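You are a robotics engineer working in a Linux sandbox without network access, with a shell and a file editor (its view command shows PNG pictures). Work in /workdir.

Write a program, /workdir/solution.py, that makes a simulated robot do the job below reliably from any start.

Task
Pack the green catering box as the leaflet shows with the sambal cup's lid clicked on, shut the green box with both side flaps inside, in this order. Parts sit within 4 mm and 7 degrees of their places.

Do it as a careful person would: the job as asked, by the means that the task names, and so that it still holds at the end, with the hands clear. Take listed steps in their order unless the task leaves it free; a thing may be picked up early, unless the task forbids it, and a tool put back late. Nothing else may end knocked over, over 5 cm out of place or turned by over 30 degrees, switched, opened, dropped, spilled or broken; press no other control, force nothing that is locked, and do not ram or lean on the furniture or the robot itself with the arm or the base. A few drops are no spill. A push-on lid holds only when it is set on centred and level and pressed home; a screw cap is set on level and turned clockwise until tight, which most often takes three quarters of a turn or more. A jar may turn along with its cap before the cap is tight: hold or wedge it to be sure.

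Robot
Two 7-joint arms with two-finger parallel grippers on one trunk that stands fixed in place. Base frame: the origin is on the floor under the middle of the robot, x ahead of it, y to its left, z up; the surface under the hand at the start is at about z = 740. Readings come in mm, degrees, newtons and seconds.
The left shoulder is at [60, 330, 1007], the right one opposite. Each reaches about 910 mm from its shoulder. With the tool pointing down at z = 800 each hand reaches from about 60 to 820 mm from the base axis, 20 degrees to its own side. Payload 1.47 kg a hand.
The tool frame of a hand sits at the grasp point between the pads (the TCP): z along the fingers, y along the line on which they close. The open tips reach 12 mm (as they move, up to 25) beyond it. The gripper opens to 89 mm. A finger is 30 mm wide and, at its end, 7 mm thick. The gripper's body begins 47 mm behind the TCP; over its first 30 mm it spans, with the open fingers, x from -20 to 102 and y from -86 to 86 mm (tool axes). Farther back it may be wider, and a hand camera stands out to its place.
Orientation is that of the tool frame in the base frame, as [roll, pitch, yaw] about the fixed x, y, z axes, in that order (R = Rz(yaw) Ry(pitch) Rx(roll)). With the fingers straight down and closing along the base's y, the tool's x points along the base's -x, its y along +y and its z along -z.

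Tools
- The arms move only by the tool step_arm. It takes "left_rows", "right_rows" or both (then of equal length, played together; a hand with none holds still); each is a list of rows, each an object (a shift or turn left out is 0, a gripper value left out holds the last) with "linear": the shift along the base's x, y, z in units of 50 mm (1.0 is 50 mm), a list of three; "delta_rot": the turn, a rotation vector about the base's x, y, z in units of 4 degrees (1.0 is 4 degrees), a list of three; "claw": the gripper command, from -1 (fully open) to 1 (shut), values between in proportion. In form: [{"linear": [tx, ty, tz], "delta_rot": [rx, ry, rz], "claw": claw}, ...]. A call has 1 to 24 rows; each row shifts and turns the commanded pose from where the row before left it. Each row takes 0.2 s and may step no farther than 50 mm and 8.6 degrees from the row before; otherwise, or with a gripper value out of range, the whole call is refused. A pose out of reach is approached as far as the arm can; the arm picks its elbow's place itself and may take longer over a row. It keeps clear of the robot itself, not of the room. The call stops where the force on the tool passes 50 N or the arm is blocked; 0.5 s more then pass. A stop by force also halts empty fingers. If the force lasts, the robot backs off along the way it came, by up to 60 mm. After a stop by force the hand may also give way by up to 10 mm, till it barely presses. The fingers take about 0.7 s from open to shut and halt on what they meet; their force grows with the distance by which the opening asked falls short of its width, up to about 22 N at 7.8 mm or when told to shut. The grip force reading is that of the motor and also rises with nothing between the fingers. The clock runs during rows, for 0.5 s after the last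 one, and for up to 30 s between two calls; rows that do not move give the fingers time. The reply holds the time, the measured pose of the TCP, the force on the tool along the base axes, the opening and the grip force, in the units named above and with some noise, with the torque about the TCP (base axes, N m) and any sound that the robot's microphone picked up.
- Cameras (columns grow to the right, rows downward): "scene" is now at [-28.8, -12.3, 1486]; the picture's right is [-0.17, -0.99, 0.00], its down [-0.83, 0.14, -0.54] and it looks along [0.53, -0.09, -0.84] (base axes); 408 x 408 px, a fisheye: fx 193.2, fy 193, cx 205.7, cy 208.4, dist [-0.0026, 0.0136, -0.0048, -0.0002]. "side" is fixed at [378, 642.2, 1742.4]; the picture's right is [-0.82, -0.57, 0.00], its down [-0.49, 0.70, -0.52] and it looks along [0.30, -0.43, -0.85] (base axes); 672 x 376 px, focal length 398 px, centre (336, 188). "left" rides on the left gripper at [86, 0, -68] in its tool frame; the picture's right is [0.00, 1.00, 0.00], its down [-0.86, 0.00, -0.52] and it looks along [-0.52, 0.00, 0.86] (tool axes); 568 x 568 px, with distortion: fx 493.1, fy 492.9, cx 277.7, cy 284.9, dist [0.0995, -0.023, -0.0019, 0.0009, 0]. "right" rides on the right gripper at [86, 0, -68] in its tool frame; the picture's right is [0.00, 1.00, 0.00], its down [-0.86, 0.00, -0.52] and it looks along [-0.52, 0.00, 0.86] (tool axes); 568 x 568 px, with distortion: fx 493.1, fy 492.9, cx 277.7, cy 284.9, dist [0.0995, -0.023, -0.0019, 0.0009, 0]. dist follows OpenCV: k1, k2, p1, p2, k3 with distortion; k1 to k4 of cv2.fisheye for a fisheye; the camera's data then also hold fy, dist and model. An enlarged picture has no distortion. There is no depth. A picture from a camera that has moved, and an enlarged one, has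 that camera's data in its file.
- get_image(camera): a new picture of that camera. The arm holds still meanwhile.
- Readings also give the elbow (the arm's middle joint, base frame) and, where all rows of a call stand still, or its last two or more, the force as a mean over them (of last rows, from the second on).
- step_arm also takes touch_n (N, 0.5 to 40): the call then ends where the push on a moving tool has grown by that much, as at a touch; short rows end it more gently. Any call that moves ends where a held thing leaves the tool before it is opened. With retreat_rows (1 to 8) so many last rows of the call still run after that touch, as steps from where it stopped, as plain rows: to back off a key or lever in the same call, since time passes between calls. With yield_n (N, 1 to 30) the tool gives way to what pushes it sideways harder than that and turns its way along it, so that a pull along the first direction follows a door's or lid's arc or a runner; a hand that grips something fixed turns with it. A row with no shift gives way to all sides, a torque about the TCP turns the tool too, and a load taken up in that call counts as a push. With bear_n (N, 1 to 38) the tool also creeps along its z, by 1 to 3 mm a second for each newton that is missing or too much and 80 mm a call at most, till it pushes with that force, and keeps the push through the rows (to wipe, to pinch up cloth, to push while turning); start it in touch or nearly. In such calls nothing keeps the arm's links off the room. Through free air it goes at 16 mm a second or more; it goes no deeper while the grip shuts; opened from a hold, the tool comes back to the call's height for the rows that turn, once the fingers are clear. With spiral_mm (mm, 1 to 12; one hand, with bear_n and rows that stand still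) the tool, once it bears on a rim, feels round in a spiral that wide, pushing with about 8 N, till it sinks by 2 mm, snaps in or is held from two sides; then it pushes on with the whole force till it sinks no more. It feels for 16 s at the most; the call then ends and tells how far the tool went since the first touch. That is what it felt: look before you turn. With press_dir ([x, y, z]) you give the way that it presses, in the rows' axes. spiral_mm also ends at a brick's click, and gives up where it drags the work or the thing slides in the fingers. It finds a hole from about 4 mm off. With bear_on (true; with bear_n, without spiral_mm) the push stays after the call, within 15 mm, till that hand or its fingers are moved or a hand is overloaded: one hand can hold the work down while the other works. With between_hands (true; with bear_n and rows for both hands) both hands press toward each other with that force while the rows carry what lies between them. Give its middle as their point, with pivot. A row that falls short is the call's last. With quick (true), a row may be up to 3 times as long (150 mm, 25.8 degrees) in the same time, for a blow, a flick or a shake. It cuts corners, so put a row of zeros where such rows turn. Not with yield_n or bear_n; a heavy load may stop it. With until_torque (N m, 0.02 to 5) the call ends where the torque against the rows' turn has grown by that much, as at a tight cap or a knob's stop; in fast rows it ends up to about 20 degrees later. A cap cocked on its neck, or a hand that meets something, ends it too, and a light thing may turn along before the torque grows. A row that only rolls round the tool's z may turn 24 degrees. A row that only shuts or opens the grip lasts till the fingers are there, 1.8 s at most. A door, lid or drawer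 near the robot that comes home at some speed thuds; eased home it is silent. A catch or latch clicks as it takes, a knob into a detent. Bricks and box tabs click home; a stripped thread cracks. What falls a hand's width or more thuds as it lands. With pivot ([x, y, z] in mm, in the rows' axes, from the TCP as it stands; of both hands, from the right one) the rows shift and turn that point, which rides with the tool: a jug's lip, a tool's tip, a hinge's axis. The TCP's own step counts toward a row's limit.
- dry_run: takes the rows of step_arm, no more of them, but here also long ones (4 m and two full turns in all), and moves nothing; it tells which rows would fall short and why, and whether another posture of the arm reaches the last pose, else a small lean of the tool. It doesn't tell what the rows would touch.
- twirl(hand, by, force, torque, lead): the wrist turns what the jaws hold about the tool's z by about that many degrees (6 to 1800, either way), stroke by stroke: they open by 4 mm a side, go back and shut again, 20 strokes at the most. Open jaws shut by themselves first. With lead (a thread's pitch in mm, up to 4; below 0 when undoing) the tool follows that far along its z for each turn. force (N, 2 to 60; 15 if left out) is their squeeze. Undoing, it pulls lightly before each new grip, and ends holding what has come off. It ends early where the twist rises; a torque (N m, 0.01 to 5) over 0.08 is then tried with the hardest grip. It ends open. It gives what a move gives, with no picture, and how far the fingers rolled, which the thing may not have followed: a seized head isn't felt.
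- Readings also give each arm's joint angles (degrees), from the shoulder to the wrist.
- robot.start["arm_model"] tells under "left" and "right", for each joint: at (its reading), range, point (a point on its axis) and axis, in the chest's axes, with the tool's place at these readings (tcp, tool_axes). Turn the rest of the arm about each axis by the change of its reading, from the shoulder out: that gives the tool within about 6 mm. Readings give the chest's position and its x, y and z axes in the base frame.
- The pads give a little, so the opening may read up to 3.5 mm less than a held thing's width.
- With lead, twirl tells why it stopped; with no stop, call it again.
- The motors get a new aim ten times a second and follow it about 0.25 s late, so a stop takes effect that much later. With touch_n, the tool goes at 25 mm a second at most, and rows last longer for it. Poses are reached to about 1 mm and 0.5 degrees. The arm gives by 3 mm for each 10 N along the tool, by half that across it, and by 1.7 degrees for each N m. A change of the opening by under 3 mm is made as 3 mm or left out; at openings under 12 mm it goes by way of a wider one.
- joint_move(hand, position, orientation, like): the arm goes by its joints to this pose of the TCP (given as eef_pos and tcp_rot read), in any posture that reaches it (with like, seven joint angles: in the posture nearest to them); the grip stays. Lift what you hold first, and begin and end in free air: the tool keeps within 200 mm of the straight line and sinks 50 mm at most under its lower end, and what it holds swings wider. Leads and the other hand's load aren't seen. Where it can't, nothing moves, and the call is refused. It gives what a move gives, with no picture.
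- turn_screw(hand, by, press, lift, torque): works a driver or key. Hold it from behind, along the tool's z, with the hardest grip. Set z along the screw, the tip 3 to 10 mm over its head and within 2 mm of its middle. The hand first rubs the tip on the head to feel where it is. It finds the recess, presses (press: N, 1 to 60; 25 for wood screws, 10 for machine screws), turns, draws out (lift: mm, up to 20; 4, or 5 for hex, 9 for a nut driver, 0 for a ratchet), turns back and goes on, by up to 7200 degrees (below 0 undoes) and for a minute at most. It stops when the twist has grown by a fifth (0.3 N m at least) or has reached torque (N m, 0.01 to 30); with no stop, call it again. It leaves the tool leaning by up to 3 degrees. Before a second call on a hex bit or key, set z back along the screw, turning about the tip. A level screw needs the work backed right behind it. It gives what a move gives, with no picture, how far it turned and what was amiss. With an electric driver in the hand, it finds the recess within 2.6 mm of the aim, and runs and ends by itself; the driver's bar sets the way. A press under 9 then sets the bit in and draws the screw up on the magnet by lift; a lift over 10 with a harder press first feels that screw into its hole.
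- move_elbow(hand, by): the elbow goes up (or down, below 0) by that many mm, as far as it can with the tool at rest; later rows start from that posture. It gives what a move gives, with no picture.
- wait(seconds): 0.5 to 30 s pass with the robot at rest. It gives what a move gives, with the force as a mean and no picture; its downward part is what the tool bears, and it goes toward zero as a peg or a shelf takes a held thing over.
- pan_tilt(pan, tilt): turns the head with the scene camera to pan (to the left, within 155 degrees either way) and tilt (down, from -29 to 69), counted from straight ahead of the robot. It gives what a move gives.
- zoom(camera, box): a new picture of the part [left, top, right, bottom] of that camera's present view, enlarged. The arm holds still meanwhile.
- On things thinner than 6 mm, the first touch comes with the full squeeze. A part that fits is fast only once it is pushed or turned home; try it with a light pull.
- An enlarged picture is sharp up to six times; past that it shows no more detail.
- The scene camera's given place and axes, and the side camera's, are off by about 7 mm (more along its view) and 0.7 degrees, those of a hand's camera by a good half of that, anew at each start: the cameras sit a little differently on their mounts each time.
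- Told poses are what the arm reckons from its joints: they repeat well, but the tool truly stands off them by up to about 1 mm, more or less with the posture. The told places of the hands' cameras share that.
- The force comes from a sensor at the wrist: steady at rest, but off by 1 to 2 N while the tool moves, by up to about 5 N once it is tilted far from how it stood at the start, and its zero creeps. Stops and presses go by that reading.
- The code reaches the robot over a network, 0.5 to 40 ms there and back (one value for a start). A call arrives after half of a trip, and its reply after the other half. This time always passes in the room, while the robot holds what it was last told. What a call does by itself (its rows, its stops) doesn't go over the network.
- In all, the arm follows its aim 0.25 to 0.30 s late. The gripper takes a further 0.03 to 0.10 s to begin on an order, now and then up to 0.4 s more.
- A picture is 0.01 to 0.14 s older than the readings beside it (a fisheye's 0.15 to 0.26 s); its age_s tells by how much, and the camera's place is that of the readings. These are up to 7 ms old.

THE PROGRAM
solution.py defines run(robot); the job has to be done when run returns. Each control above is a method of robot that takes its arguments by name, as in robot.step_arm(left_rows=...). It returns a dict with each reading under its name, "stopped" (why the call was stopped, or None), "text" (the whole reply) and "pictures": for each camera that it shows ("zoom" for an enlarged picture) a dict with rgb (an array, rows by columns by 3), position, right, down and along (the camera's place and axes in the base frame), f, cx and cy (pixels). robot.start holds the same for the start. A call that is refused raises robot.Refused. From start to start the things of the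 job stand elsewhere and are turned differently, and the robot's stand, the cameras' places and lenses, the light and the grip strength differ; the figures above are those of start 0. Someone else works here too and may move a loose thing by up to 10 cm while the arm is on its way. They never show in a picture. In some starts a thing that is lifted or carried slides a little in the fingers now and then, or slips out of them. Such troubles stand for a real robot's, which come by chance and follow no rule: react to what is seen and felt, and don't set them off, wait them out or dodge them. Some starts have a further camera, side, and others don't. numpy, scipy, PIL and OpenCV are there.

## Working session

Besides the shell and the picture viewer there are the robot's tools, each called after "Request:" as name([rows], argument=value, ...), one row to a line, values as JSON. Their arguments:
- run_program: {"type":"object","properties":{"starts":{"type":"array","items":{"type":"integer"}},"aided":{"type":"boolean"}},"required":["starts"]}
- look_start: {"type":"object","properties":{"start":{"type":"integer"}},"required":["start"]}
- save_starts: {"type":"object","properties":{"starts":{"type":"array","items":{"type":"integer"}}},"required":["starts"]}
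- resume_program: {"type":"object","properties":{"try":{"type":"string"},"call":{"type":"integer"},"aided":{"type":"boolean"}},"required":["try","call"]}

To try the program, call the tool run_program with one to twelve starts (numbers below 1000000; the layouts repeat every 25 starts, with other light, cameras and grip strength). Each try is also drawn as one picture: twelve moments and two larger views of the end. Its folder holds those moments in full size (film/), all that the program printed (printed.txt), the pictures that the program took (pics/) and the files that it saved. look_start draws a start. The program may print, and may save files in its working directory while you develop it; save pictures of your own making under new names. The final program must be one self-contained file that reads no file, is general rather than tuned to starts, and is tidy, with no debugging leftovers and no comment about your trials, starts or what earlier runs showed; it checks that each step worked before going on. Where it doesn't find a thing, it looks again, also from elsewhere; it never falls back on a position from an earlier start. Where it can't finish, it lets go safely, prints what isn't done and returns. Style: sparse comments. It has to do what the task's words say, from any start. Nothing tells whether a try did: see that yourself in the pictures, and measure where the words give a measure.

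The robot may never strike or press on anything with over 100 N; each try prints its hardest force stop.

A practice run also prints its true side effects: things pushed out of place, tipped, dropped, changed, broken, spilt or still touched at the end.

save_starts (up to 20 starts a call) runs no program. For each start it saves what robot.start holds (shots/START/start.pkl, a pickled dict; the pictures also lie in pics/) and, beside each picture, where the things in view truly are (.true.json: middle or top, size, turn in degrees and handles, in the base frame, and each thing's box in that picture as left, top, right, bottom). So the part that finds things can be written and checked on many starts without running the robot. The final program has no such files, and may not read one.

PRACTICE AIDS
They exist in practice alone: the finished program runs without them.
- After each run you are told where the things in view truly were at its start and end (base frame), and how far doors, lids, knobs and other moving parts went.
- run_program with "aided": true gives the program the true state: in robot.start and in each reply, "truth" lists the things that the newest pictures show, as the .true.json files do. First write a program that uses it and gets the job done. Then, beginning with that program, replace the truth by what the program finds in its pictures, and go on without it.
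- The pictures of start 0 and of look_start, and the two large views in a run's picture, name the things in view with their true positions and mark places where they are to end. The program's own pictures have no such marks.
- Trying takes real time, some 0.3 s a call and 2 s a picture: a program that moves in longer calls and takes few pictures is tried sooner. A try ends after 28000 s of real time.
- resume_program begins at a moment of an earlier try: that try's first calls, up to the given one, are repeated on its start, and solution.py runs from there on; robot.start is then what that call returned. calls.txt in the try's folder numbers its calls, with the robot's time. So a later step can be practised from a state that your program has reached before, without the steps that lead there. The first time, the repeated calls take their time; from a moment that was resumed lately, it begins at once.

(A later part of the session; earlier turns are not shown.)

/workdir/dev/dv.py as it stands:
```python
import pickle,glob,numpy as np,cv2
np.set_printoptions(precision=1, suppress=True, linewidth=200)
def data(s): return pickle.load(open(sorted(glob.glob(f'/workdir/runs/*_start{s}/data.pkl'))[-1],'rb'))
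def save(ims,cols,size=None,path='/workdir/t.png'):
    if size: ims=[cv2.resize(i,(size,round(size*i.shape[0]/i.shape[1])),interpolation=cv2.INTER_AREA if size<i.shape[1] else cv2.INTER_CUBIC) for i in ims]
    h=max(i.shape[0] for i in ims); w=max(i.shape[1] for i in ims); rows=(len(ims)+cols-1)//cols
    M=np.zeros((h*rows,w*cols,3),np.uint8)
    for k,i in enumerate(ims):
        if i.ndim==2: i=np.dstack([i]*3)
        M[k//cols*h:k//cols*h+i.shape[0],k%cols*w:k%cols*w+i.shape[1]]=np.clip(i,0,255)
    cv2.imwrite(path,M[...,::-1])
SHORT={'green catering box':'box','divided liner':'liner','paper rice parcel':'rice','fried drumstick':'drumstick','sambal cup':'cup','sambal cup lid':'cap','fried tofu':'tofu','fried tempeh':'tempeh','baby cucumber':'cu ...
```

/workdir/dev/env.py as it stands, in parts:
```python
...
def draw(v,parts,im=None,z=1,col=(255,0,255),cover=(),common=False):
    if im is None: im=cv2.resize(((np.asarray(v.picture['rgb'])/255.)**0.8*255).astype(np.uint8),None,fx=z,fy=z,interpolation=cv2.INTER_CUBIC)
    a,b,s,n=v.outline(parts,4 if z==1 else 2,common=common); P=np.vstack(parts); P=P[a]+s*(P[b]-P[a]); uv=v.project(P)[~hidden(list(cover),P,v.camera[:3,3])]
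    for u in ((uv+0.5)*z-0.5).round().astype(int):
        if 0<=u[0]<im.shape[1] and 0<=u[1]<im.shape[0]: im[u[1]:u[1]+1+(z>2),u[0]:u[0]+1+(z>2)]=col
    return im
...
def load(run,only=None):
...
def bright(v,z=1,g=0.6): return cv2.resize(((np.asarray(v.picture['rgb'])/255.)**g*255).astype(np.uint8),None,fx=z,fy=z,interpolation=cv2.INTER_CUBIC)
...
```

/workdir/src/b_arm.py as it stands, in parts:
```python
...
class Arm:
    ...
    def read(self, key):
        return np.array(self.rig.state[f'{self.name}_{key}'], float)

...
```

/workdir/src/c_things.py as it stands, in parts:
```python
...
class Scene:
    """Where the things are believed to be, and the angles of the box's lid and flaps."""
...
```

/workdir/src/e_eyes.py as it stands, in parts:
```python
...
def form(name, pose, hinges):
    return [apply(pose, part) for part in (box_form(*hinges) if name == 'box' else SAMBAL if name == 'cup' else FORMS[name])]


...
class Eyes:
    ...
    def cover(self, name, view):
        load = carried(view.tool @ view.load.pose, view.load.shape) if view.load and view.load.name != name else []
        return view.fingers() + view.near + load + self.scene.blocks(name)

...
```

Request:
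run_program(starts=[43,41,57,59,60,61,63,65], aided=true)

```text
start 43: the program ran to its end; ended at 386 s after 161 calls; force stops 0; side effects: none; picture: runs/056_start43/film.png
truly, at the start (base frame, mm): green catering box middle [492.0, -158.0, 769.0], turned -38.0 degrees; divided liner middle [755.0, -47.0, 753.0], turned 169.0 degrees; paper rice parcel middle [652.0, 316.0, 764.0], turned -79.0 degrees; baby cucumber middle [830.0, -215.0, 756.0], turned -18.0 degrees; fried drumstick middle [673.0, 208.0, 760.0], turned -71.0 degrees; sambal cup middle [583.0, -383.0, 755.0], turned 115.0 degrees; fried tofu middle [821.0, -280.0, 758.0], turned -103.0 degrees; fried tempeh middle [813.0, -342.0, 760.0], turned -94.0 degrees; sambal cup lid middle [455.0, -324.0, 745.0], turned -120.0 degrees; lid side flap middle [448.0, -15.0, 856.0], turned to -0.0 degrees (shut 101.0, open 0.0); box lid middle [546.0, -90.0, 865.0], turned to -8.1 degrees (shut 97.0, open 0.0); lid side flap middle [640.0, -168.0, 856.0], turned to -0.0 degrees (shut 101.0, open 0.0); shallow steel dish middle [664.0, 252.0, 746.0], turned -79.0 degrees
truly, at the end (base frame, mm): green catering box middle [434.0, 1.0, 769.0], turned -90.0 degrees; divided liner middle [853.0, -56.0, 753.0], turned 171.0 degrees; paper rice parcel middle [652.0, 316.0, 764.0], turned -79.0 degrees; baby cucumber middle [830.0, -215.0, 756.0], turned -18.0 degrees; fried drumstick middle [673.0, 208.0, 760.0], turned -71.0 degrees; sambal cup middle [583.0, -383.0, 755.0], turned 115.0 degrees; fried tofu middle [821.0, -280.0, 758.0], turned -103.0 degrees; fried tempeh middle [813.0, -342.0, 760.0], turned -94.0 degrees; sambal cup lid middle [455.0, -324.0, 745.0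], turned -120.0 degrees; lid side flap middle [519.0, 124.0, 856.0], turned to -0.0 degrees (shut 101.0, open 0.0); lid side flap middle [520.0, -122.0, 856.0], turned to -0.0 degrees (shut 101.0, open 0.0); box lid middle [522.0, 1.0, 864.0], turned to -9.5 degrees (shut 97.0, open 0.0)
truly, parts that move: lid side flap turns from 101 (shut) to 0 (open) degrees: -0 at the start, -0 to -0 on the way, -0 at the end; box lid turns from 97 (shut) to 0 (open) degrees: -8.1 at the start, -9.5 to -8.1 on the way, -9.5 at the end; lid side flap turns from 101 (shut) to 0 (open) degrees: -0 at the start, -0 to -0 on the way, -0 at the end; lid side flap turns from 101 (shut) to 0 (open) degrees: -0 at the start, -0 to -0 on the way, -0 at the end; lid side flap turns from 101 (shut) to 0 (open) degrees: -0 at the start, -0 to -0 on the way, -0 at the end; lid side flap turns from 101 (shut) to 0 (open) degrees: -0 at the start, -0 to -0 on the way, -0 at the end; lid side flap turns from 101 (shut) to 0 (open) degrees: -0 at the start, -0 to -0 on the way, -0 at the end; lid side flap turns from 101 (shut) to 0 (open) degrees: -0 at the start, -0 to -0 on the way, -0 at the end
Trying again: stopped in row 5 (right hand): the force on the tool changed by as much as was asked; the commanded pose now lies on the row's line, as far along as the tool got
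Trying again: the liner is out of reach
Trying again: the liner is out of reach
Trying again: the liner is out of reach
Trying again: the liner is out of reach
Trying again: the liner is out of reach
Trying again: the liner is out of reach
Giving up: the liner is out of reach. Not done: pack the liner, pack the drumstick, pack the rice, pack the cup, pack the cap, pack the tofu, pack the tempeh, pack the cucumber, shut the box.
t=386 cpu=142 line[ 57.  419.   -1.5]-99 drum[-237.9  205.5   -0.5]19 rice[-259.2  200.3   -0.5]11 cup[383.6 173.5  -4.5] cap[324.6  45.5 -27.5] tofu[238.6 412.   -1. ]-13 temp[270.2 404.   -0.5]-4 cucu[271.6 436.8  -1. ]72

start 41: the program ran to its end; ended at 1524 s after 954 calls; force stops 0; side effects: none; picture: runs/056_start41/film.png
truly, at the start (base frame, mm): green catering box middle [647.0, 53.0, 769.0], turned 124.0 degrees; divided liner middle [393.0, 182.0, 753.0], turned 58.0 degrees; paper rice parcel middle [710.0, 406.0, 764.0], turned -107.0 degrees; baby cucumber middle [706.0, -140.0, 756.0], turned -10.0 degrees; fried drumstick middle [678.0, 300.0, 760.0], turned -99.0 degrees; sambal cup middle [647.0, -406.0, 755.0], turned 141.0 degrees; fried tofu middle [706.0, -205.0, 758.0], turned -95.0 degrees; fried tempeh middle [706.0, -268.0, 760.0], turned -86.0 degrees; sambal cup lid middle [566.0, -226.0, 745.0], turned -168.0 degrees; lid side flap middle [508.0, 107.0, 856.0], turned to -0.0 degrees (shut 101.0, open 0.0); box lid middle [575.0, 4.0, 865.0], turned to -8.1 degrees (shut 97.0, open 0.0); lid side flap middle [645.0, -96.0, 856.0], turned to -0.0 degrees (shut 101.0, open 0.0); shallow steel dish middle [706.0, -205.0, 746.0], turned -90.0 degrees; shallow steel dish middle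 [691.0, 344.0, 746.0], turned -107.0 degrees
truly, at the end (base frame, mm): green catering box middle [497.0, -35.0, 769.0], turned -89.0 degrees; divided liner middle [497.0, -35.0, 754.0], turned -89.0 degrees; paper rice parcel middle [514.0, 22.0, 763.0], turned 92.0 degrees; baby cucumber middle [455.0, 21.0, 756.0], turned 91.0 degrees; fried drumstick middle [531.0, -66.0, 760.0], turned -86.0 degrees; sambal cup middle [471.0, -36.0, 758.0], turned -99.0 degrees; fried tofu middle [472.0, -78.0, 758.0], turned -86.0 degrees; fried tempeh middle [473.0, -107.0, 759.0], turned -88.0 degrees; sambal cup lid middle [471.0, -36.0, 772.0], turned 13.0 degrees; lid side flap middle [591.0, -156.0, 854.0], turned to -0.3 degrees (shut 101.0, open 0.0); lid side flap middle [585.0, 90.0, 854.0], turned to -0.1 degrees (shut 101.0, open 0.0); box lid middle [591.0, -33.0, 862.0], turned to -14.2 degrees (shut 97.0, open 0.0)
truly, parts that move: lid side flap turns from 101 (shut) to 0 (open) degrees: -0 at the start, -0 to -0 on the way, -0 at the end; box lid turns from 97 (shut) to 0 (open) degrees: -8.1 at the start, -14.2 to -8.1 on the way, -14.2 at the end; lid side flap turns from 101 (shut) to 0 (open) degrees: -0 at the start, -0 to -0 on the way, -0 at the end; lid side flap turns from 101 (shut) to 0 (open) degrees: -0 at the start, -0 to -0 on the way, -0 at the end; lid side flap turns from 101 (shut) to 0 (open) degrees: -0 at the start, -0 to -0 on the way, -0 at the end; lid side flap turns from 101 (shut) to 0 (open) degrees: -0 at the start, -0 to -0 on the way, -0 at the end; lid side flap turns from 101 (shut) to 0 (open) degrees: -0 at the start, -0 to -0 on the way, -0 at the end; lid side flap turns from 101 (shut) to 0 (open) degrees: -0 at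 the start, -0 to -0 on the way, -0 at the end
Trying again: the cap does not go over the rim
Trying again: the cucumber slipped out of the fingers
Trying again: the box is not where it was
Trying again: the box is not where it was
Trying again: the box is not where it was
Trying again: the box is not where it was
Trying again: the box is not where it was
Trying again: the box is not where it was
Trying again: the box is not where it was
Giving up: the box is not where it was. Not done: shut the box.
t=1524 cpu=120 line[ 0.   0.  -0.5]0 drum[ 0.7 -0.  -0.5]3 rice[-0.9  0.3 -1.5]1 cup[ 0.1 -1.5 -1.5] cap[ 0.1 -1.5 -0.5] tofu[ 0.2 -0.7 -1. ]3 temp[-1.2 -0.3 -1.5]1 cucu[-1.1 -0.2 -1. ]0

start 57: the program ran to its end; ended at 1205 s after 773 calls; force stops 0; side effects: none; picture: runs/056_start57/film.png
truly, at the start (base frame, mm): green catering box middle [572.0, 22.0, 769.0], turned -91.0 degrees; divided liner middle [423.0, 340.0, 753.0], turned -163.0 degrees; paper rice parcel middle [718.0, 375.0, 764.0], turned -89.0 degrees; baby cucumber middle [787.0, -109.0, 756.0], turned -25.0 degrees; fried drumstick middle [719.0, 265.0, 760.0], turned -81.0 degrees; sambal cup middle [488.0, -226.0, 755.0], turned -159.0 degrees; fried tofu middle [771.0, -172.0, 758.0], turned -110.0 degrees; fried tempeh middle [754.0, -233.0, 760.0], turned -101.0 degrees; sambal cup lid middle [581.0, -344.0, 745.0], turned 122.0 degrees; lid side flap middle [658.0, 143.0, 856.0], turned to -0.0 degrees (shut 101.0, open 0.0); lid side flap middle [654.0, -103.0, 856.0], turned to -0.0 degrees (shut 101.0, open 0.0); box lid middle [658.0, 20.0, 865.0], turned to -8.1 degrees (shut 97.0, open 0.0); shallow steel dish middle [719.0, 310.0, 746.0], turned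 -89.0 degrees
truly, at the end (base frame, mm): green catering box middle [434.0, -2.0, 769.0], turned -90.0 degrees; divided liner middle [433.0, -3.0, 754.0], turned -90.0 degrees; paper rice parcel middle [451.0, 53.0, 763.0], turned 90.0 degrees; baby cucumber middle [392.0, 53.0, 756.0], turned 90.0 degrees; fried drumstick middle [468.0, -34.0, 760.0], turned -90.0 degrees; sambal cup middle [409.0, -4.0, 758.0], turned -77.0 degrees; fried tofu middle [408.0, -46.0, 758.0], turned 90.0 degrees; fried tempeh middle [408.0, -76.0, 759.0], turned -91.0 degrees; sambal cup lid middle [409.0, -4.0, 772.0], turned 179.0 degrees; lid side flap middle [446.0, -103.0, 827.0], turned to 91.2 degrees (shut 101.0, open 0.0); lid side flap middle [446.0, 99.0, 827.0], turned to 91.2 degrees (shut 101.0, open 0.0); box lid middle [456.0, -2.0, 848.0], turned to 49.6 degrees (shut 97.0, open 0.0)
truly, parts that move: lid side flap turns from 101 (shut) to 0 (open) degrees: -0 at the start, -0 to -0 on the way, -0 at the end; lid side flap turns from 101 (shut) to 0 (open) degrees: -0 at the start, -0 to -0 on the way, -0 at the end; box lid turns from 97 (shut) to 0 (open) degrees: -8.1 at the start, -12.3 to 49.6 on the way, 49.6 at the end; lid side flap turns from 101 (shut) to 0 (open) degrees: -0 at the start, -0 to -0 on the way, -0 at the end; lid side flap turns from 101 (shut) to 0 (open) degrees: -0 at the start, -0 to -0 on the way, -0 at the end; lid side flap turns from 101 (shut) to 0 (open) degrees: -0 at the start, -0 to -0 on the way, -0 at the end; lid side flap turns from 101 (shut) to 0 (open) degrees: -0 at the start, -0 to -0 on the way, -0 at the end; lid side flap turns from 101 (shut) to 0 (open) degrees: -0 at the start, -0 to -0 on the way, -0 at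 the end
Trying again: the flaps are not both inside
Trying again: the flaps are not both inside
Trying again: the flaps are not both inside
Trying again: the flaps are not both inside
Trying again: the flaps are not both inside
Trying again: the flaps are not both inside
Trying again: the flaps are not both inside
Giving up: the flaps are not both inside. Not done: shut the box.
t=1205 cpu=99 line[ 1.  -1.  -0.5]0 drum[ 1.1  0.5 -0.5]0 rice[ 0.8 -0.7 -1.5]0 cup[ 1.6 -0.5 -1.5] cap[ 1.6 -0.5 -0.5] tofu[ 1.6 -1.  -1. ]0 temp[ 1.2 -1.  -1.5]-1 cucu[ 0.6 -1.2 -1. ]0

start 59: the program ran to its end; ended at 1110 s after 694 calls; force stops 0; side effects: none; picture: runs/056_start59/film.png
truly, at the start (base frame, mm): green catering box middle [513.0, -25.0, 769.0], turned 26.0 degrees; divided liner middle [457.0, 224.0, 753.0], turned -152.0 degrees; paper rice parcel middle [727.0, 370.0, 764.0], turned -88.0 degrees; baby cucumber middle [654.0, -207.0, 756.0], turned -13.0 degrees; fried drumstick middle [731.0, 260.0, 760.0], turned -80.0 degrees; sambal cup middle [769.0, -41.0, 755.0], turned 76.0 degrees; fried tofu middle [651.0, -272.0, 758.0], turned -98.0 degrees; fried tempeh middle [648.0, -335.0, 760.0], turned -89.0 degrees; sambal cup lid middle [471.0, -265.0, 745.0], turned 83.0 degrees; box lid middle [475.0, 53.0, 865.0], turned to -8.1 degrees (shut 97.0, open 0.0); lid side flap middle [587.0, 104.0, 856.0], turned to -0.0 degrees (shut 101.0, open 0.0); lid side flap middle [366.0, -2.0, 856.0], turned to -0.0 degrees (shut 101.0, open 0.0); shallow steel dish middle [651.0, -272.0, 746.0], turned -93.0 degrees; shallow steel dish middle [729.0, 305.0, 746.0], turned -88.0 degrees
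truly, at the end (base frame, mm): green catering box middle [433.0, -36.0, 769.0], turned -90.0 degrees; divided liner middle [432.0, -36.0, 754.0], turned -89.0 degrees; paper rice parcel middle [450.0, 20.0, 763.0], turned 89.0 degrees; baby cucumber middle [390.0, 20.0, 756.0], turned 92.0 degrees; fried drumstick middle [467.0, -67.0, 760.0], turned -89.0 degrees; sambal cup middle [406.0, -37.0, 758.0], turned 20.0 degrees; fried tofu middle [408.0, -79.0, 758.0], turned -88.0 degrees; fried tempeh middle [407.0, -109.0, 759.0], turned -89.0 degrees; sambal cup lid middle [406.0, -37.0, 772.0], turned -160.0 degrees; lid side flap middle [445.0, -137.0, 827.0], turned to 91.2 degrees (shut 101.0, open 0.0); lid side flap middle [444.0, 66.0, 827.0], turned to 91.2 degrees (shut 101.0, open 0.0); box lid middle [454.0, -36.0, 848.0], turned to 49.4 degrees (shut 97.0, open 0.0)
truly, parts that move: box lid turns from 97 (shut) to 0 (open) degrees: -8.1 at the start, -12.4 to 50.2 on the way, 49.4 at the end; lid side flap turns from 101 (shut) to 0 (open) degrees: -0 at the start, -0 to -0 on the way, -0 at the end; lid side flap turns from 101 (shut) to 0 (open) degrees: -0 at the start, -0 to -0 on the way, -0 at the end; lid side flap turns from 101 (shut) to 0 (open) degrees: -0 at the start, -0 to -0 on the way, -0 at the end; lid side flap turns from 101 (shut) to 0 (open) degrees: -0 at the start, -0 to -0 on the way, -0 at the end; lid side flap turns from 101 (shut) to 0 (open) degrees: -0 at the start, -0 to -0 on the way, -0 at the end; lid side flap turns from 101 (shut) to 0 (open) degrees: -0 at the start, -0 to -0 on the way, -0 at the end; lid side flap turns from 101 (shut) to 0 (open) degrees: -0 at the start, -0 to -0 on the way, -0 at the end
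Trying again: stopped in row 2 (right hand): the force on the tool changed by as much as was asked; the commanded pose now lies on the row's line, as far along as the tool got
Trying again: the flaps are not both inside
Trying again: the flaps are not both inside
Trying again: the flaps are not both inside
Trying again: the flaps are not both inside
Trying again: the flaps are not both inside
Trying again: the flaps are not both inside
Trying again: the flaps are not both inside
Giving up: the flaps are not both inside. Not done: shut the box.
t=1110 cpu=102 line[ 0.  -1.  -0.5]1 drum[ 0.1  0.5 -0.5]1 rice[-0.2 -0.7 -1.5]-1 cup[ 0.6 -2.5 -1.5] cap[ 0.6 -2.5 -0.5] tofu[ 0.6  0.  -1. ]2 temp[ 0.2 -1.  -1.5]1 cucu[-0.4 -2.2 -1. ]2

start 60: the program ran to its end; ended at 1096 s after 710 calls; force stops 0; side effects: none; picture: runs/056_start60/film.png
truly, at the start (base frame, mm): green catering box middle [661.0, -78.0, 769.0], turned 95.0 degrees; divided liner middle [422.0, -104.0, 753.0], turned 33.0 degrees; paper rice parcel middle [618.0, 313.0, 764.0], turned -62.0 degrees; baby cucumber middle [694.0, -317.0, 756.0], turned 9.0 degrees; fried drumstick middle [669.0, 216.0, 760.0], turned -54.0 degrees; sambal cup middle [500.0, -404.0, 755.0], turned -94.0 degrees; fried tofu middle [715.0, -379.0, 758.0], turned -76.0 degrees; fried tempeh middle [735.0, -438.0, 760.0], turned -67.0 degrees; sambal cup lid middle [522.0, -243.0, 745.0], turned -11.0 degrees; lid side flap middle [567.0, 37.0, 856.0], turned to -0.0 degrees (shut 101.0, open 0.0); box lid middle [575.0, -85.0, 865.0], turned to -8.1 degrees (shut 97.0, open 0.0); shallow steel dish middle [648.0, 256.0, 746.0], turned -62.0 degrees; lid side flap middle [588.0, -207.0,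 856.0], turned to -0.0 degrees (shut 101.0, open 0.0)
truly, at the end (base frame, mm): green catering box middle [437.0, -1.0, 769.0], turned -91.0 degrees; divided liner middle [437.0, -2.0, 754.0], turned -91.0 degrees; paper rice parcel middle [455.0, 55.0, 763.0], turned 90.0 degrees; baby cucumber middle [396.0, 56.0, 756.0], turned 90.0 degrees; fried drumstick middle [472.0, -31.0, 760.0], turned -91.0 degrees; sambal cup middle [411.0, 0.0, 758.0], turned 61.0 degrees; fried tofu middle [412.0, -43.0, 758.0], turned -89.0 degrees; fried tempeh middle [410.0, -75.0, 759.0], turned -90.0 degrees; sambal cup lid middle [411.0, 0.0, 772.0], turned 50.0 degrees; lid side flap middle [447.0, -102.0, 827.0], turned to 91.3 degrees (shut 101.0, open 0.0); lid side flap middle [450.0, 100.0, 827.0], turned to 91.3 degrees (shut 101.0, open 0.0); box lid middle [458.0, -1.0, 848.0], turned to 50.0 degrees (shut 97.0, open 0.0)
truly, parts that move: lid side flap turns from 101 (shut) to 0 (open) degrees: -0 at the start, -0 to -0 on the way, -0 at the end; box lid turns from 97 (shut) to 0 (open) degrees: -8.1 at the start, -12.2 to 50.6 on the way, 50 at the end; lid side flap turns from 101 (shut) to 0 (open) degrees: -0 at the start, -0 to -0 on the way, -0 at the end; lid side flap turns from 101 (shut) to 0 (open) degrees: -0 at the start, -0 to -0 on the way, -0 at the end; lid side flap turns from 101 (shut) to 0 (open) degrees: -0 at the start, -0 to -0 on the way, -0 at the end; lid side flap turns from 101 (shut) to 0 (open) degrees: -0 at the start, -0 to -0 on the way, -0 at the end; lid side flap turns from 101 (shut) to 0 (open) degrees: -0 at the start, -0 to -0 on the way, -0 at the end; lid side flap turns from 101 (shut) to 0 (open) degrees: -0 at the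 start, -0 to -0 on the way, -0 at the end
Trying again: the flaps are not both inside
Trying again: the flaps are not both inside
Trying again: the flaps are not both inside
Trying again: the flaps are not both inside
Trying again: the flaps are not both inside
Trying again: the flaps are not both inside
Trying again: the flaps are not both inside
Giving up: the flaps are not both inside. Not done: shut the box.
t=1096 cpu=96 line[ 1.   0.  -0.5]0 drum[-1.5  2.  -0.5]0 rice[-0.5 -0.7 -1.5]1 cup[-0.9 -1.5 -1.5] cap[-0.9 -1.5 -0.5] tofu[ 0.   0.7 -1. ]2 temp[ 1.7 -0.7 -1.5]1 cucu[-0.7 -1.2 -1. ]1

start 61: the program ran to its end; ended at 979 s after 660 calls; force stops 0; side effects: none; picture: runs/056_start61/film.png
truly, at the start (base frame, mm): green catering box middle [560.0, 6.0, 769.0], turned -16.0 degrees; divided liner middle [484.0, 232.0, 753.0], turned -105.0 degrees; paper rice parcel middle [735.0, 320.0, 764.0], turned -81.0 degrees; baby cucumber middle [769.0, -221.0, 756.0], turned -5.0 degrees; fried drumstick middle [752.0, 212.0, 760.0], turned -73.0 degrees; sambal cup middle [452.0, -209.0, 755.0], turned 15.0 degrees; fried tofu middle [775.0, -285.0, 758.0], turned -90.0 degrees; fried tempeh middle [780.0, -348.0, 760.0], turned -81.0 degrees; sambal cup lid middle [774.0, -18.0, 745.0], turned -177.0 degrees; lid side flap middle [465.0, 122.0, 856.0], turned to -0.0 degrees (shut 101.0, open 0.0); box lid middle [584.0, 89.0, 865.0], turned to -8.1 degrees (shut 97.0, open 0.0); lid side flap middle [701.0, 53.0, 856.0], turned to -0.0 degrees (shut 101.0, open 0.0)
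truly, at the end (base frame, mm): green catering box middle [464.0, 1.0, 769.0], turned -105.0 degrees; divided liner middle [465.0, 1.0, 754.0], turned -106.0 degrees; paper rice parcel middle [495.0, 51.0, 763.0], turned 76.0 degrees; baby cucumber middle [440.0, 65.0, 756.0], turned -107.0 degrees; fried drumstick middle [489.0, -38.0, 760.0], turned -105.0 degrees; sambal cup middle [439.0, 6.0, 758.0], turned 88.0 degrees; fried tofu middle [429.0, -32.0, 758.0], turned 76.0 degrees; fried tempeh middle [422.0, -63.0, 759.0], turned -105.0 degrees; sambal cup lid middle [439.0, 6.0, 772.0], turned 44.0 degrees; lid side flap middle [448.0, -97.0, 775.0], turned to 96.9 degrees (shut 101.0, open 0.0)
truly, parts that move: lid side flap turns from 101 (shut) to 0 (open) degrees: -0 at the start, -0 to -0 on the way, -0 at the end; box lid turns from 97 (shut) to 0 (open) degrees: -8.1 at the start, -10.9 to 98 on the way, 98 at the end; lid side flap turns from 101 (shut) to 0 (open) degrees: -0 at the start, -0 to -0 on the way, -0 at the end; lid side flap turns from 101 (shut) to 0 (open) degrees: -0 at the start, -0 to 96.9 on the way, 96.9 at the end; lid side flap turns from 101 (shut) to 0 (open) degrees: -0 at the start, -0 to -0 on the way, -0 at the end; lid side flap turns from 101 (shut) to 0 (open) degrees: -0 at the start, -0 to -0 on the way, -0 at the end; lid side flap turns from 101 (shut) to 0 (open) degrees: -0 at the start, -0 to -0 on the way, -0 at the end; lid side flap turns from 101 (shut) to 0 (open) degrees: -0 at the start, -0 to -0 on the way, -0 at the end
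The box is packed and shut.
t=979 cpu=65 line[-0.3  1.  -0.5]-1 drum[ 0.3  0.7 -0.5]0 rice[-0.5 -0.7 -1.5]1 cup[ 1.2 -0.9 -1.5] cap[ 1.2 -0.9 -0.5] tofu[-1.5 -0.3 -1. ]1 temp[-0.1  1.  -1.5]0 cucu[-0.   1.1 -1. ]-2

start 63: the program ran to its end; ended at 1071 s after 708 calls; force stops 0; side effects: none; picture: runs/056_start63/film.png
truly, at the start (base frame, mm): green catering box middle [449.0, 11.0, 769.0], turned -10.0 degrees; divided liner middle [460.0, 241.0, 753.0], turned -102.0 degrees; paper rice parcel middle [690.0, 282.0, 764.0], turned -103.0 degrees; baby cucumber middle [608.0, -199.0, 756.0], turned 18.0 degrees; fried drumstick middle [666.0, 175.0, 760.0], turned -95.0 degrees; sambal cup middle [463.0, -155.0, 755.0], turned -16.0 degrees; fried tofu middle [638.0, -257.0, 758.0], turned -67.0 degrees; fried tempeh middle [667.0, -313.0, 760.0], turned -58.0 degrees; sambal cup lid middle [833.0, -93.0, 745.0], turned 7.0 degrees; lid side flap middle [342.0, 115.0, 856.0], turned to -0.0 degrees (shut 101.0, open 0.0); box lid middle [463.0, 96.0, 865.0], turned to -8.1 degrees (shut 97.0, open 0.0); lid side flap middle [584.0, 74.0, 856.0], turned to -0.0 degrees (shut 101.0, open 0.0); shallow steel dish middle [638.0, -257.0, 746.0], turned -62.0 degrees
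truly, at the end (base frame, mm): green catering box middle [430.0, 33.0, 769.0], turned -75.0 degrees; divided liner middle [429.0, 33.0, 754.0], turned -75.0 degrees; paper rice parcel middle [433.0, 91.0, 763.0], turned 105.0 degrees; baby cucumber middle [376.0, 76.0, 756.0], turned 105.0 degrees; fried drumstick middle [472.0, 12.0, 760.0], turned -74.0 degrees; sambal cup middle [407.0, 26.0, 758.0], turned 113.0 degrees; fried tofu middle [417.0, -14.0, 758.0], turned -74.0 degrees; fried tempeh middle [424.0, -44.0, 759.0], turned -74.0 degrees; sambal cup lid middle [407.0, 26.0, 772.0], turned -64.0 degrees; lid side flap middle [413.0, 131.0, 775.0], turned to 96.9 degrees (shut 101.0, open 0.0)
truly, parts that move: lid side flap turns from 101 (shut) to 0 (open) degrees: -0 at the start, -0 to -0 on the way, -0 at the end; box lid turns from 97 (shut) to 0 (open) degrees: -8.1 at the start, -11.7 to 98 on the way, 98 at the end; lid side flap turns from 101 (shut) to 0 (open) degrees: -0 at the start, -0 to -0 on the way, -0 at the end; lid side flap turns from 101 (shut) to 0 (open) degrees: -0 at the start, -0 to -0 on the way, -0 at the end; lid side flap turns from 101 (shut) to 0 (open) degrees: -0 at the start, -0 to -0 on the way, -0 at the end; lid side flap turns from 101 (shut) to 0 (open) degrees: -0 at the start, -0 to -0 on the way, -0 at the end; lid side flap turns from 101 (shut) to 0 (open) degrees: -0 at the start, -0 to -0 on the way, -0 at the end; lid side flap turns from 101 (shut) to 0 (open) degrees: -0 at the start, -0 to -0 on the way, -0 at the end
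The box is packed and shut.
t=1071 cpu=71 line[-0.3 -1.  -0.5]0 drum[ 0.3  1.6 -0.5]1 rice[ 0.6  0.2 -1.5]0 cup[ 0.4  0.5 -1.5] cap[ 0.4  0.5 -0.5] tofu[-0.4  0.3 -1. ]1 temp[ 0.  -0.7 -1.5]1 cucu[ 0.1 -0.2 -1. ]0

start 65: the program ran to its end; ended at 1191 s after 762 calls; force stops 0; side effects: none; picture: runs/056_start65/film.png
truly, at the start (base frame, mm): green catering box middle [494.0, -37.0, 769.0], turned -119.0 degrees; divided liner middle [518.0, 256.0, 753.0], turned 32.0 degrees; paper rice parcel middle [730.0, 399.0, 764.0], turned -87.0 degrees; baby cucumber middle [820.0, -64.0, 756.0], turned 10.0 degrees; fried drumstick middle [736.0, 289.0, 760.0], turned -79.0 degrees; sambal cup middle [368.0, -259.0, 755.0], turned 60.0 degrees; fried tofu middle [843.0, -125.0, 758.0], turned -75.0 degrees; fried tempeh middle [865.0, -184.0, 760.0], turned -66.0 degrees; sambal cup lid middle [503.0, -385.0, 745.0], turned 175.0 degrees; lid side flap middle [509.0, -186.0, 856.0], turned to -0.0 degrees (shut 101.0, open 0.0); box lid middle [570.0, -79.0, 865.0], turned to -8.1 degrees (shut 97.0, open 0.0); lid side flap middle [627.0, 29.0, 856.0], turned to -0.0 degrees (shut 101.0, open 0.0)
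truly, at the end (base frame, mm): green catering box middle [433.0, -32.0, 769.0], turned -90.0 degrees; divided liner middle [433.0, -32.0, 754.0], turned -90.0 degrees; paper rice parcel middle [450.0, 25.0, 763.0], turned 91.0 degrees; baby cucumber middle [391.0, 24.0, 756.0], turned 90.0 degrees; fried drumstick middle [468.0, -62.0, 760.0], turned -89.0 degrees; sambal cup middle [408.0, -33.0, 758.0], turned 138.0 degrees; fried tofu middle [409.0, -73.0, 758.0], turned 91.0 degrees; fried tempeh middle [408.0, -104.0, 759.0], turned -90.0 degrees; sambal cup lid middle [408.0, -33.0, 772.0], turned -93.0 degrees; lid side flap middle [446.0, -133.0, 827.0], turned to 91.3 degrees (shut 101.0, open 0.0); lid side flap middle [445.0, 69.0, 827.0], turned to 91.3 degrees (shut 101.0, open 0.0); box lid middle [455.0, -32.0, 848.0], turned to 50.0 degrees (shut 97.0, open 0.0)
truly, parts that move: lid side flap turns from 101 (shut) to 0 (open) degrees: -0 at the start, -0 to -0 on the way, -0 at the end; box lid turns from 97 (shut) to 0 (open) degrees: -8.1 at the start, -13.4 to 50.7 on the way, 50 at the end; lid side flap turns from 101 (shut) to 0 (open) degrees: -0 at the start, -0 to -0 on the way, -0 at the end; lid side flap turns from 101 (shut) to 0 (open) degrees: -0 at the start, -0 to -0 on the way, -0 at the end; lid side flap turns from 101 (shut) to 0 (open) degrees: -0 at the start, -0 to -0 on the way, -0 at the end; lid side flap turns from 101 (shut) to 0 (open) degrees: -0 at the start, -0 to -0 on the way, -0 at the end; lid side flap turns from 101 (shut) to 0 (open) degrees: -0 at the start, -0 to -0 on the way, -0 at the end; lid side flap turns from 101 (shut) to 0 (open) degrees: -0 at the start, -0 to -0 on the way, -0 at the end
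Trying again: the cup slipped out of the fingers
Trying again: the cucumber slipped out of the fingers
Trying again: the flaps are not both inside
Trying again: the flaps are not both inside
Trying again: the flaps are not both inside
Trying again: the flaps are not both inside
Trying again: the flaps are not both inside
Trying again: the flaps are not both inside
Trying again: the flaps are not both inside
Giving up: the flaps are not both inside. Not done: shut the box.
t=1191 cpu=108 line[ 0.   0.  -0.5]0 drum[-0.9  1.5 -0.5]1 rice[-1.2 -0.7 -1.5]1 cup[ 0.6 -0.5 -1.5] cap[ 0.6 -0.5 -0.5] tofu[-1.4  1.  -1. ]1 temp[-0.8  0.  -1.5]-0 cucu[-0.4 -1.2 -1. ]0
```

```bash
cd /workdir; for s in 57 60 65; do echo == $s; grep -m1 -A30 "] unfork" runs/056_start$s/log.txt | grep -E "fit box" | sed -E 's/  +/ /g; s/\[[0-9]+, [0-9, ]+\] //' | cut -c1-110 | head -28; done | awk 'NR<32 || /==/ || NR%28>20'; grep -m1 -A30 "] shut" runs/056_start41/log.txt | sed -E 's/  +/ /g; s/\[[0-9]+, [0-9, ]+\] //' | cut -c1-110 | head -24
```

```text
== 57
[681 999] fit box 0.74 moved 1.8 err [ 0.5 0.4 -0.5] 0.3 [47.1 92. 92. ]
[681 999] fit box 0.64 moved 1.8 err [ 0.6 0.3 -0.5] 0.3 [-2.5 92. 92. ]
[681 999] fit box 0.64 moved 1.8 err [ 0.6 0.3 -0.5] 0.3 [-2.5 92. 92. ]
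[681 999] fit box 0.47 moved 11.0 err [-11.6 0.3 -0.5] 0.3 [25.1 92. 92. ]
[681 999] fit box 0.47 moved 10.4 err [-11.1 0.4 -0.5] 0.3 [24.5 92. 92. ]
[681 999] fit box 0.74 moved 1.8 err [ 0.5 0.4 -0.5] 0.3 [47.1 92. 92. ]
[681 999] fit box 0.74 moved 1.8 err [ 0.5 0.4 -0.5] 0.3 [47.1 92. 92. ]
[681 999] fit box 0.74 moved 1.8 err [ 0.5 0.4 -0.5] 0.3 [47.1 92. 92. ]
[681 999] fit box 0.74 moved 1.8 err [ 0.5 0.4 -0.5] 0.3 [47.1 92. 92. ]
[681 999] fit box 0.45 moved 1.8 err [ 0.5 0.3 -0.5] 0.3 [59.8 90.8 92.7]
[681 999] fit box 0.46 moved 1.8 err [ 0.6 0.3 -0.5] 0.3 [69.1 93.4 92.2]
[681 999] fit box 0.46 moved 1.9 err [ 0.5 0.4 -0.5] 0.3 [77.4 91.8 93.6]
[681 999] fit box 0.27 moved 1.9 err [ 0.6 0.4 -0.5] 0.3 [85.5 97.7 96.2]
[681 999] fit box 0.27 moved 1.9 err [ 0.6 0.4 -0.5] 0.3 [93.2 92. 93.6]
[681 999] fit box 0.27 moved 1.9 err [ 0.5 0.4 -0.5] 0.3 [100.7 90.1 94.6]
[681 999] fit box 0.30 moved 1.9 err [ 0.6 0.4 -0.5] 0.3 [114.4 92.8 90.7]
[681 999] fit box 0.31 moved 1.9 err [ 0.6 0.4 -0.5] 0.3 [123. 95.7 94. ]
[681 999] fit box 0.32 moved 1.9 err [ 0.6 0.4 -0.5] 0.3 [129. 97.9 96.9]
[681 999] fit box 0.32 moved 1.9 err [ 0.6 0.4 -0.5] 0.3 [134.9 97.8 99.9]
[681 999] fit box 0.67 moved 1.8 err [ 0.5 0.4 -0.5] 0.3 [47.1 -0.3 92. ]
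[681 999] fit box 0.69 moved 1.8 err [ 0.5 0.3 -0.5] 0.3 [47.1 26.4 92. ]
[681 999] fit box 0.75 moved 1.8 err [ 0.5 0.4 -0.5] 0.3 [47.1 52. 92. ]
[681 999] fit box 0.74 moved 1.8 err [ 0.5 0.4 -0.5] 0.3 [47.1 98. 92. ]
[681 999] fit box 0.63 moved 1.8 err [ 0.5 0.3 -0.5] 0.3 [47.1 52. 0.6]
[681 999] fit box 0.65 moved 1.8 err [ 0.5 0.3 -0.5] 0.3 [47.1 52. 26.7]
[681 999] fit box 0.68 moved 1.8 err [ 0.5 0.3 -0.5] 0.3 [47.1 52. 55.2]
[681 999] fit box 0.75 moved 1.8 err [ 0.5 0.4 -0.5] 0.3 [47.1 52. 98. ]
== 60
[618 894] fit box 0.88 moved 0.8 err [ 0.3 0.1 -0.5] -0.1 [46.8 92. 92. ]
[618 894] fit box 0.75 moved 0.8 err [ 0.3 0.1 -0.5] -0.1 [-2.3 92. 92. ]
[618 894] fit box 0.79 moved 0.8 err [ 0.2 0.1 -0.5] -0.1 [46.8 -0.9 92. ]
[618 894] fit box 0.81 moved 0.8 err [ 0.2 0.1 -0.5] -0.1 [46.8 26.5 92. ]
[618 894] fit box 0.89 moved 0.8 err [ 0.2 0.1 -0.5] -0.1 [46.8 52. 92. ]
[618 894] fit box 0.88 moved 0.8 err [ 0.3 0.1 -0.5] -0.1 [46.8 98. 92. ]
[618 894] fit box 0.79 moved 0.9 err [ 0.4 0.1 -0.5] -0.1 [46.8 52. -0.3]
[618 894] fit box 0.80 moved 0.9 err [ 0.4 0.1 -0.5] -0.1 [46.8 52. 26.4]
[618 894] fit box 0.87 moved 0.9 err [ 0.3 0.1 -0.5] -0.1 [46.8 52. 60.6]
== 65
[663 973] fit box 0.64 moved 2.1 err [-0.9 1.6 -0.5] 0.2 [46.3 0.4 92. ]
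[663 973] fit box 0.66 moved 2.1 err [-0.9 1.6 -0.5] 0.2 [46.3 26.7 92. ]
[663 973] fit box 0.72 moved 2.0 err [-0.8 1.6 -0.5] 0.2 [46.2 62. 92. ]
[663 973] fit box 0.72 moved 1.9 err [-0.7 1.6 -0.5] 0.2 [46.1 98. 92. ]
[663 973] fit box 0.64 moved 1.8 err [-0.4 1.6 -0.5] 0.2 [46.3 62. 0.7]
[663 973] fit box 0.65 moved 1.8 err [-0.4 1.6 -0.5] 0.2 [46.3 62. 26.7]
[663 973] fit box 0.67 moved 1.8 err [-0.4 1.6 -0.5] 0.2 [46.3 62. 53.4]
[731 1049] shut
[731 1049] look_round_box
[745 1074] fit box 0.75 moved 0.5 err [ 0.1 -0.3 -0.5] 0.3 [110.6 0.8 0.1]
[745 1074] fit box 0.47 moved 0.6 err [ 0.1 -0.4 -0.5] 0.3 [-2.8 -0. 0.8]
[745 1074] fit box 0.43 moved 0.6 err [ 0.1 -0.4 -0.5] 0.3 [-12.3 1. 0.8]
[745 1074] fit box 0.38 moved 0.5 err [ 0.2 -0.4 -0.5] 0.3 [29.1 -0.5 -2.9]
[745 1074] fit box 0.45 moved 0.5 err [ 0.2 -0.4 -0.5] 0.3 [24.5 -0.6 0.3]
[745 1074] fit box 0.39 moved 0.6 err [ 0.1 -0.4 -0.5] 0.3 [32.6 -0.2 0.1]
[745 1074] fit box 0.40 moved 0.6 err [ 0.1 -0.4 -0.5] 0.3 [38.8 -0. -0.7]
[745 1074] fit box 0.41 moved 0.6 err [ 0.1 -0.4 -0.5] 0.3 [48.1 0.5 0.1]
[745 1074] fit box 0.43 moved 0.6 err [ 0.1 -0.4 -0.5] 0.3 [56.2 0.2 1.3]
[745 1074] fit box 0.44 moved 0.6 err [ 0.1 -0.4 -0.5] 0.3 [64.5 -0.4 -0.3]
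[745 1074] fit box 0.46 moved 0.6 err [ 0.1 -0.4 -0.5] 0.3 [72.4 -0.9 -1.2]
[745 1074] fit box 0.46 moved 0.5 err [ 0.1 -0.3 -0.5] 0.3 [79.6 -0.2 -0.8]
[745 1074] fit box 0.45 moved 0.4 err [ 0.1 -0.2 -0.5] 0.3 [88.5 -6.3 -6.5]
[745 1074] fit box 0.48 moved 0.4 err [ 0.1 -0.2 -0.5] 0.3 [96.9 -3.7 -3.8]
[745 1074] fit box 0.58 moved 0.5 err [ 0.1 -0.3 -0.5] 0.3 [106.5 -1.2 -3.7]
[745 1074] fit box 0.75 moved 0.5 err [ 0.1 -0.3 -0.5] 0.3 [110.6 0.8 0.2]
[745 1074] fit box 0.65 moved 0.5 err [ 0.1 -0.3 -0.5] 0.3 [114.7 2.9 2.5]
[745 1074] fit box 0.62 moved 0.5 err [ 0.1 -0.3 -0.5] 0.3 [122.8 6.4 6.2]
[745 1074] fit box 0.62 moved 0.5 err [ 0.1 -0.3 -0.5] 0.3 [128.9 9.5 9.1]
[745 1074] tuck_in
[747 1081] grip 34 33.6 0.0
[749 1086] fit box [149] 0.00 moved 0.0 err [ 0.1 -0.3 -0.5] 0.3 [110.6 0.8 0.2]
```

```bash
cd /workdir; cat dev/h3.py; grep -n "tucked\|fit_box" src_048/*.py | head; grep -n -A12 "def fit_box" src_048/e_eyes.py; grep -n -A25 "def shut" src_048/g_job.py
```

```text
exec(open('/workdir/dev/env.py').read())
def sets(run):
    import pickle,glob
    d=pickle.load(open(f'/workdir/runs/{run}/shots.pkl','rb'))
    idx=[i for i,s in enumerate(d['shots']) if s['ctx'] and s['ctx'][-1]=='look_round_box']
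    return [idx[k:k+6] for k in range(0,len(idx)-5,6)]
run=sys.argv[1]; S=sets(run); S=[S[int(k)] for k in sys.argv[2].split(',')] if len(sys.argv)>2 else S
rig,V=load(run,only=sum(S,[]))
for s in S:
    views=[V[i] for i in s]; sh=views[-1].s; sc=Scene(); sc.at=dict(sh['at']); sc.hinges=sh['hinges']; eyes=Eyes(rig,sc)
    for v in views: v.arm.mount=v.s['mount']; v.arm.grey=v.s['grey']
    true=sh['truth'].get('box lid',{}).get('now'); print(s,'true lid',None if true is None else 97-true,'belief',sc.hinges)
    out=[]
    for a in (70,80,90,105,120,135):
        t=time.time(); f=eyes.fit('box',views,sc.at['box'],hinges=np.array([a,0,0.])); out.append(f'{a}:{f.hinges.round().astype(int)} {f.agreement:.2f}')
    print('  ',*out,f'{time.time()-t:.1f}s')
src_048/e_eyes.py:153:    def fit_box(self, views, guess):
src_048/g_job.py:175:                fit = max([fit] + [self.eyes.fit_box(views, pose) for pose in guesses], key=lambda fit: fit.agreement * min(fit.shown, 0.6))
src_048/g_job.py:237:        if not self.accept('box', self.eyes.fit_box(views, self.scene.at['box']), hinges=True):
153:    def fit_box(self, views, guess):
154-        """As fit, but the lid and the flaps may have turned a long way."""
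155-        best = self.fit('box', views, guess)
156-        for hinge, angles in enumerate([(LID_AT_REST, 120, 135, HALF_SHUT, 0), (0, SPRUNG, FOLDED), (0, SPRUNG, FOLDED)]):
157-            folded = max(self.scene.hinges[1:]) > 20
158-            for angle in angles if folded else angles[:3] * (hinge == 0):
159-                if abs(angle - best.hinges[hinge]) > 5 and (best.agreement < 0.85 or hinge):
160-                    hinges = np.where(np.arange(3) == hinge, angle, best.hinges)
161-                    best = max(best, self.fit('box', views, guess, hinges=hinges), key=lambda fit: fit.agreement)
162-        return best
163-
164-    def search(self, name, views, rests=(np.eye(4),), floor=TABLE, allowed=True):
165-        """Where the views show a thing, lying in one of these ways; the plainest first."""
641:    def shut(self):
642-        self.look_round_box()
643-        if self.scene.hinges[0] > 80:
644-            self.tuck_in()
645-            self.look_round_box()
646-        if self.scene.hinges[0] > 65 or min(self.scene.hinges[1:]) < 80:
647-            raise Trouble('the flaps are not both inside')
648-        self.press_lid()
649-        self.look_round_box()
650-        if self.scene.hinges[0] > 4:
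651-            raise Trouble('the lid stands open')
652-
653-    def withdraw(self):
654-        """Lets go of whatever is held, and takes both hands clear."""
655-        for action, arm in itertools.product((self.back_off, self.unload, self.park), self.arms):
656-            with contextlib.suppress(Trouble):
657-                action(arm)
658-
659-
660-def run(robot):
661-    job = Job(robot)
662-    steps = {'find the things': job.survey, 'stand the box ready': job.set_box, 'measure the box': job.measure_box,
663-             **{f'pack the {name}': functools.partial(job.pack, name) for name in ORDER}, 'shut the box': job.shut}
664-    try:
665-        for title in list(steps):
666-            job.insist(steps[title])
```

```bash
cd /workdir; cat > dev/h4.py <<'EOF'
exec(open('/workdir/dev/env.py').read())
import pickle
run=sys.argv[1]; k=int(sys.argv[2]); H=[float(x) for x in sys.argv[3].split(',')]
d=pickle.load(open(f'/workdir/runs/{run}/shots.pkl','rb'))
idx=[i for i,s in enumerate(d['shots']) if s['ctx'] and s['ctx'][-1]=='look_round_box']; del d
S=[idx[k:k+6] for k in range(0,len(idx)-5,6)]; print(S); s=S[k]
rig,V=load(run,only=s); ims=[]
for i in s:
    v=V[i]; sc=Scene(); sc.at=dict(v.s['at']); E=Eyes(rig,sc)
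    im=draw(v,form('box',sc.at['box'],H),bright(v),cover=E.cover('box',v)); ims.append(cv2.resize(im,(420,420),interpolation=cv2.INTER_AREA))
cv2.imwrite('t.png',np.vstack([np.hstack(ims[:3]),np.hstack(ims[3:])])[...,::-1])
EOF
export OMP_NUM_THREADS=1 OPENBLAS_NUM_THREADS=1; timeout 200 python3 dev/h4.py 056_start57 2 47,52,52
```

```text
[[14, 15, 16, 17, 18, 19], [113, 114, 115, 116, 117, 118], [121, 122, 123, 124, 125, 126], [127, 128, 129, 130, 131, 132], [133, 134, 135, 136, 137, 138], [139, 140, 141, 142, 143, 144], [145, 146, 147, 148, 149, 150], [151, 152, 153, 154, 155, 156], [157, 158, 159, 160, 161, 162], [163, 164, 165, 166, 167, 168]]
```

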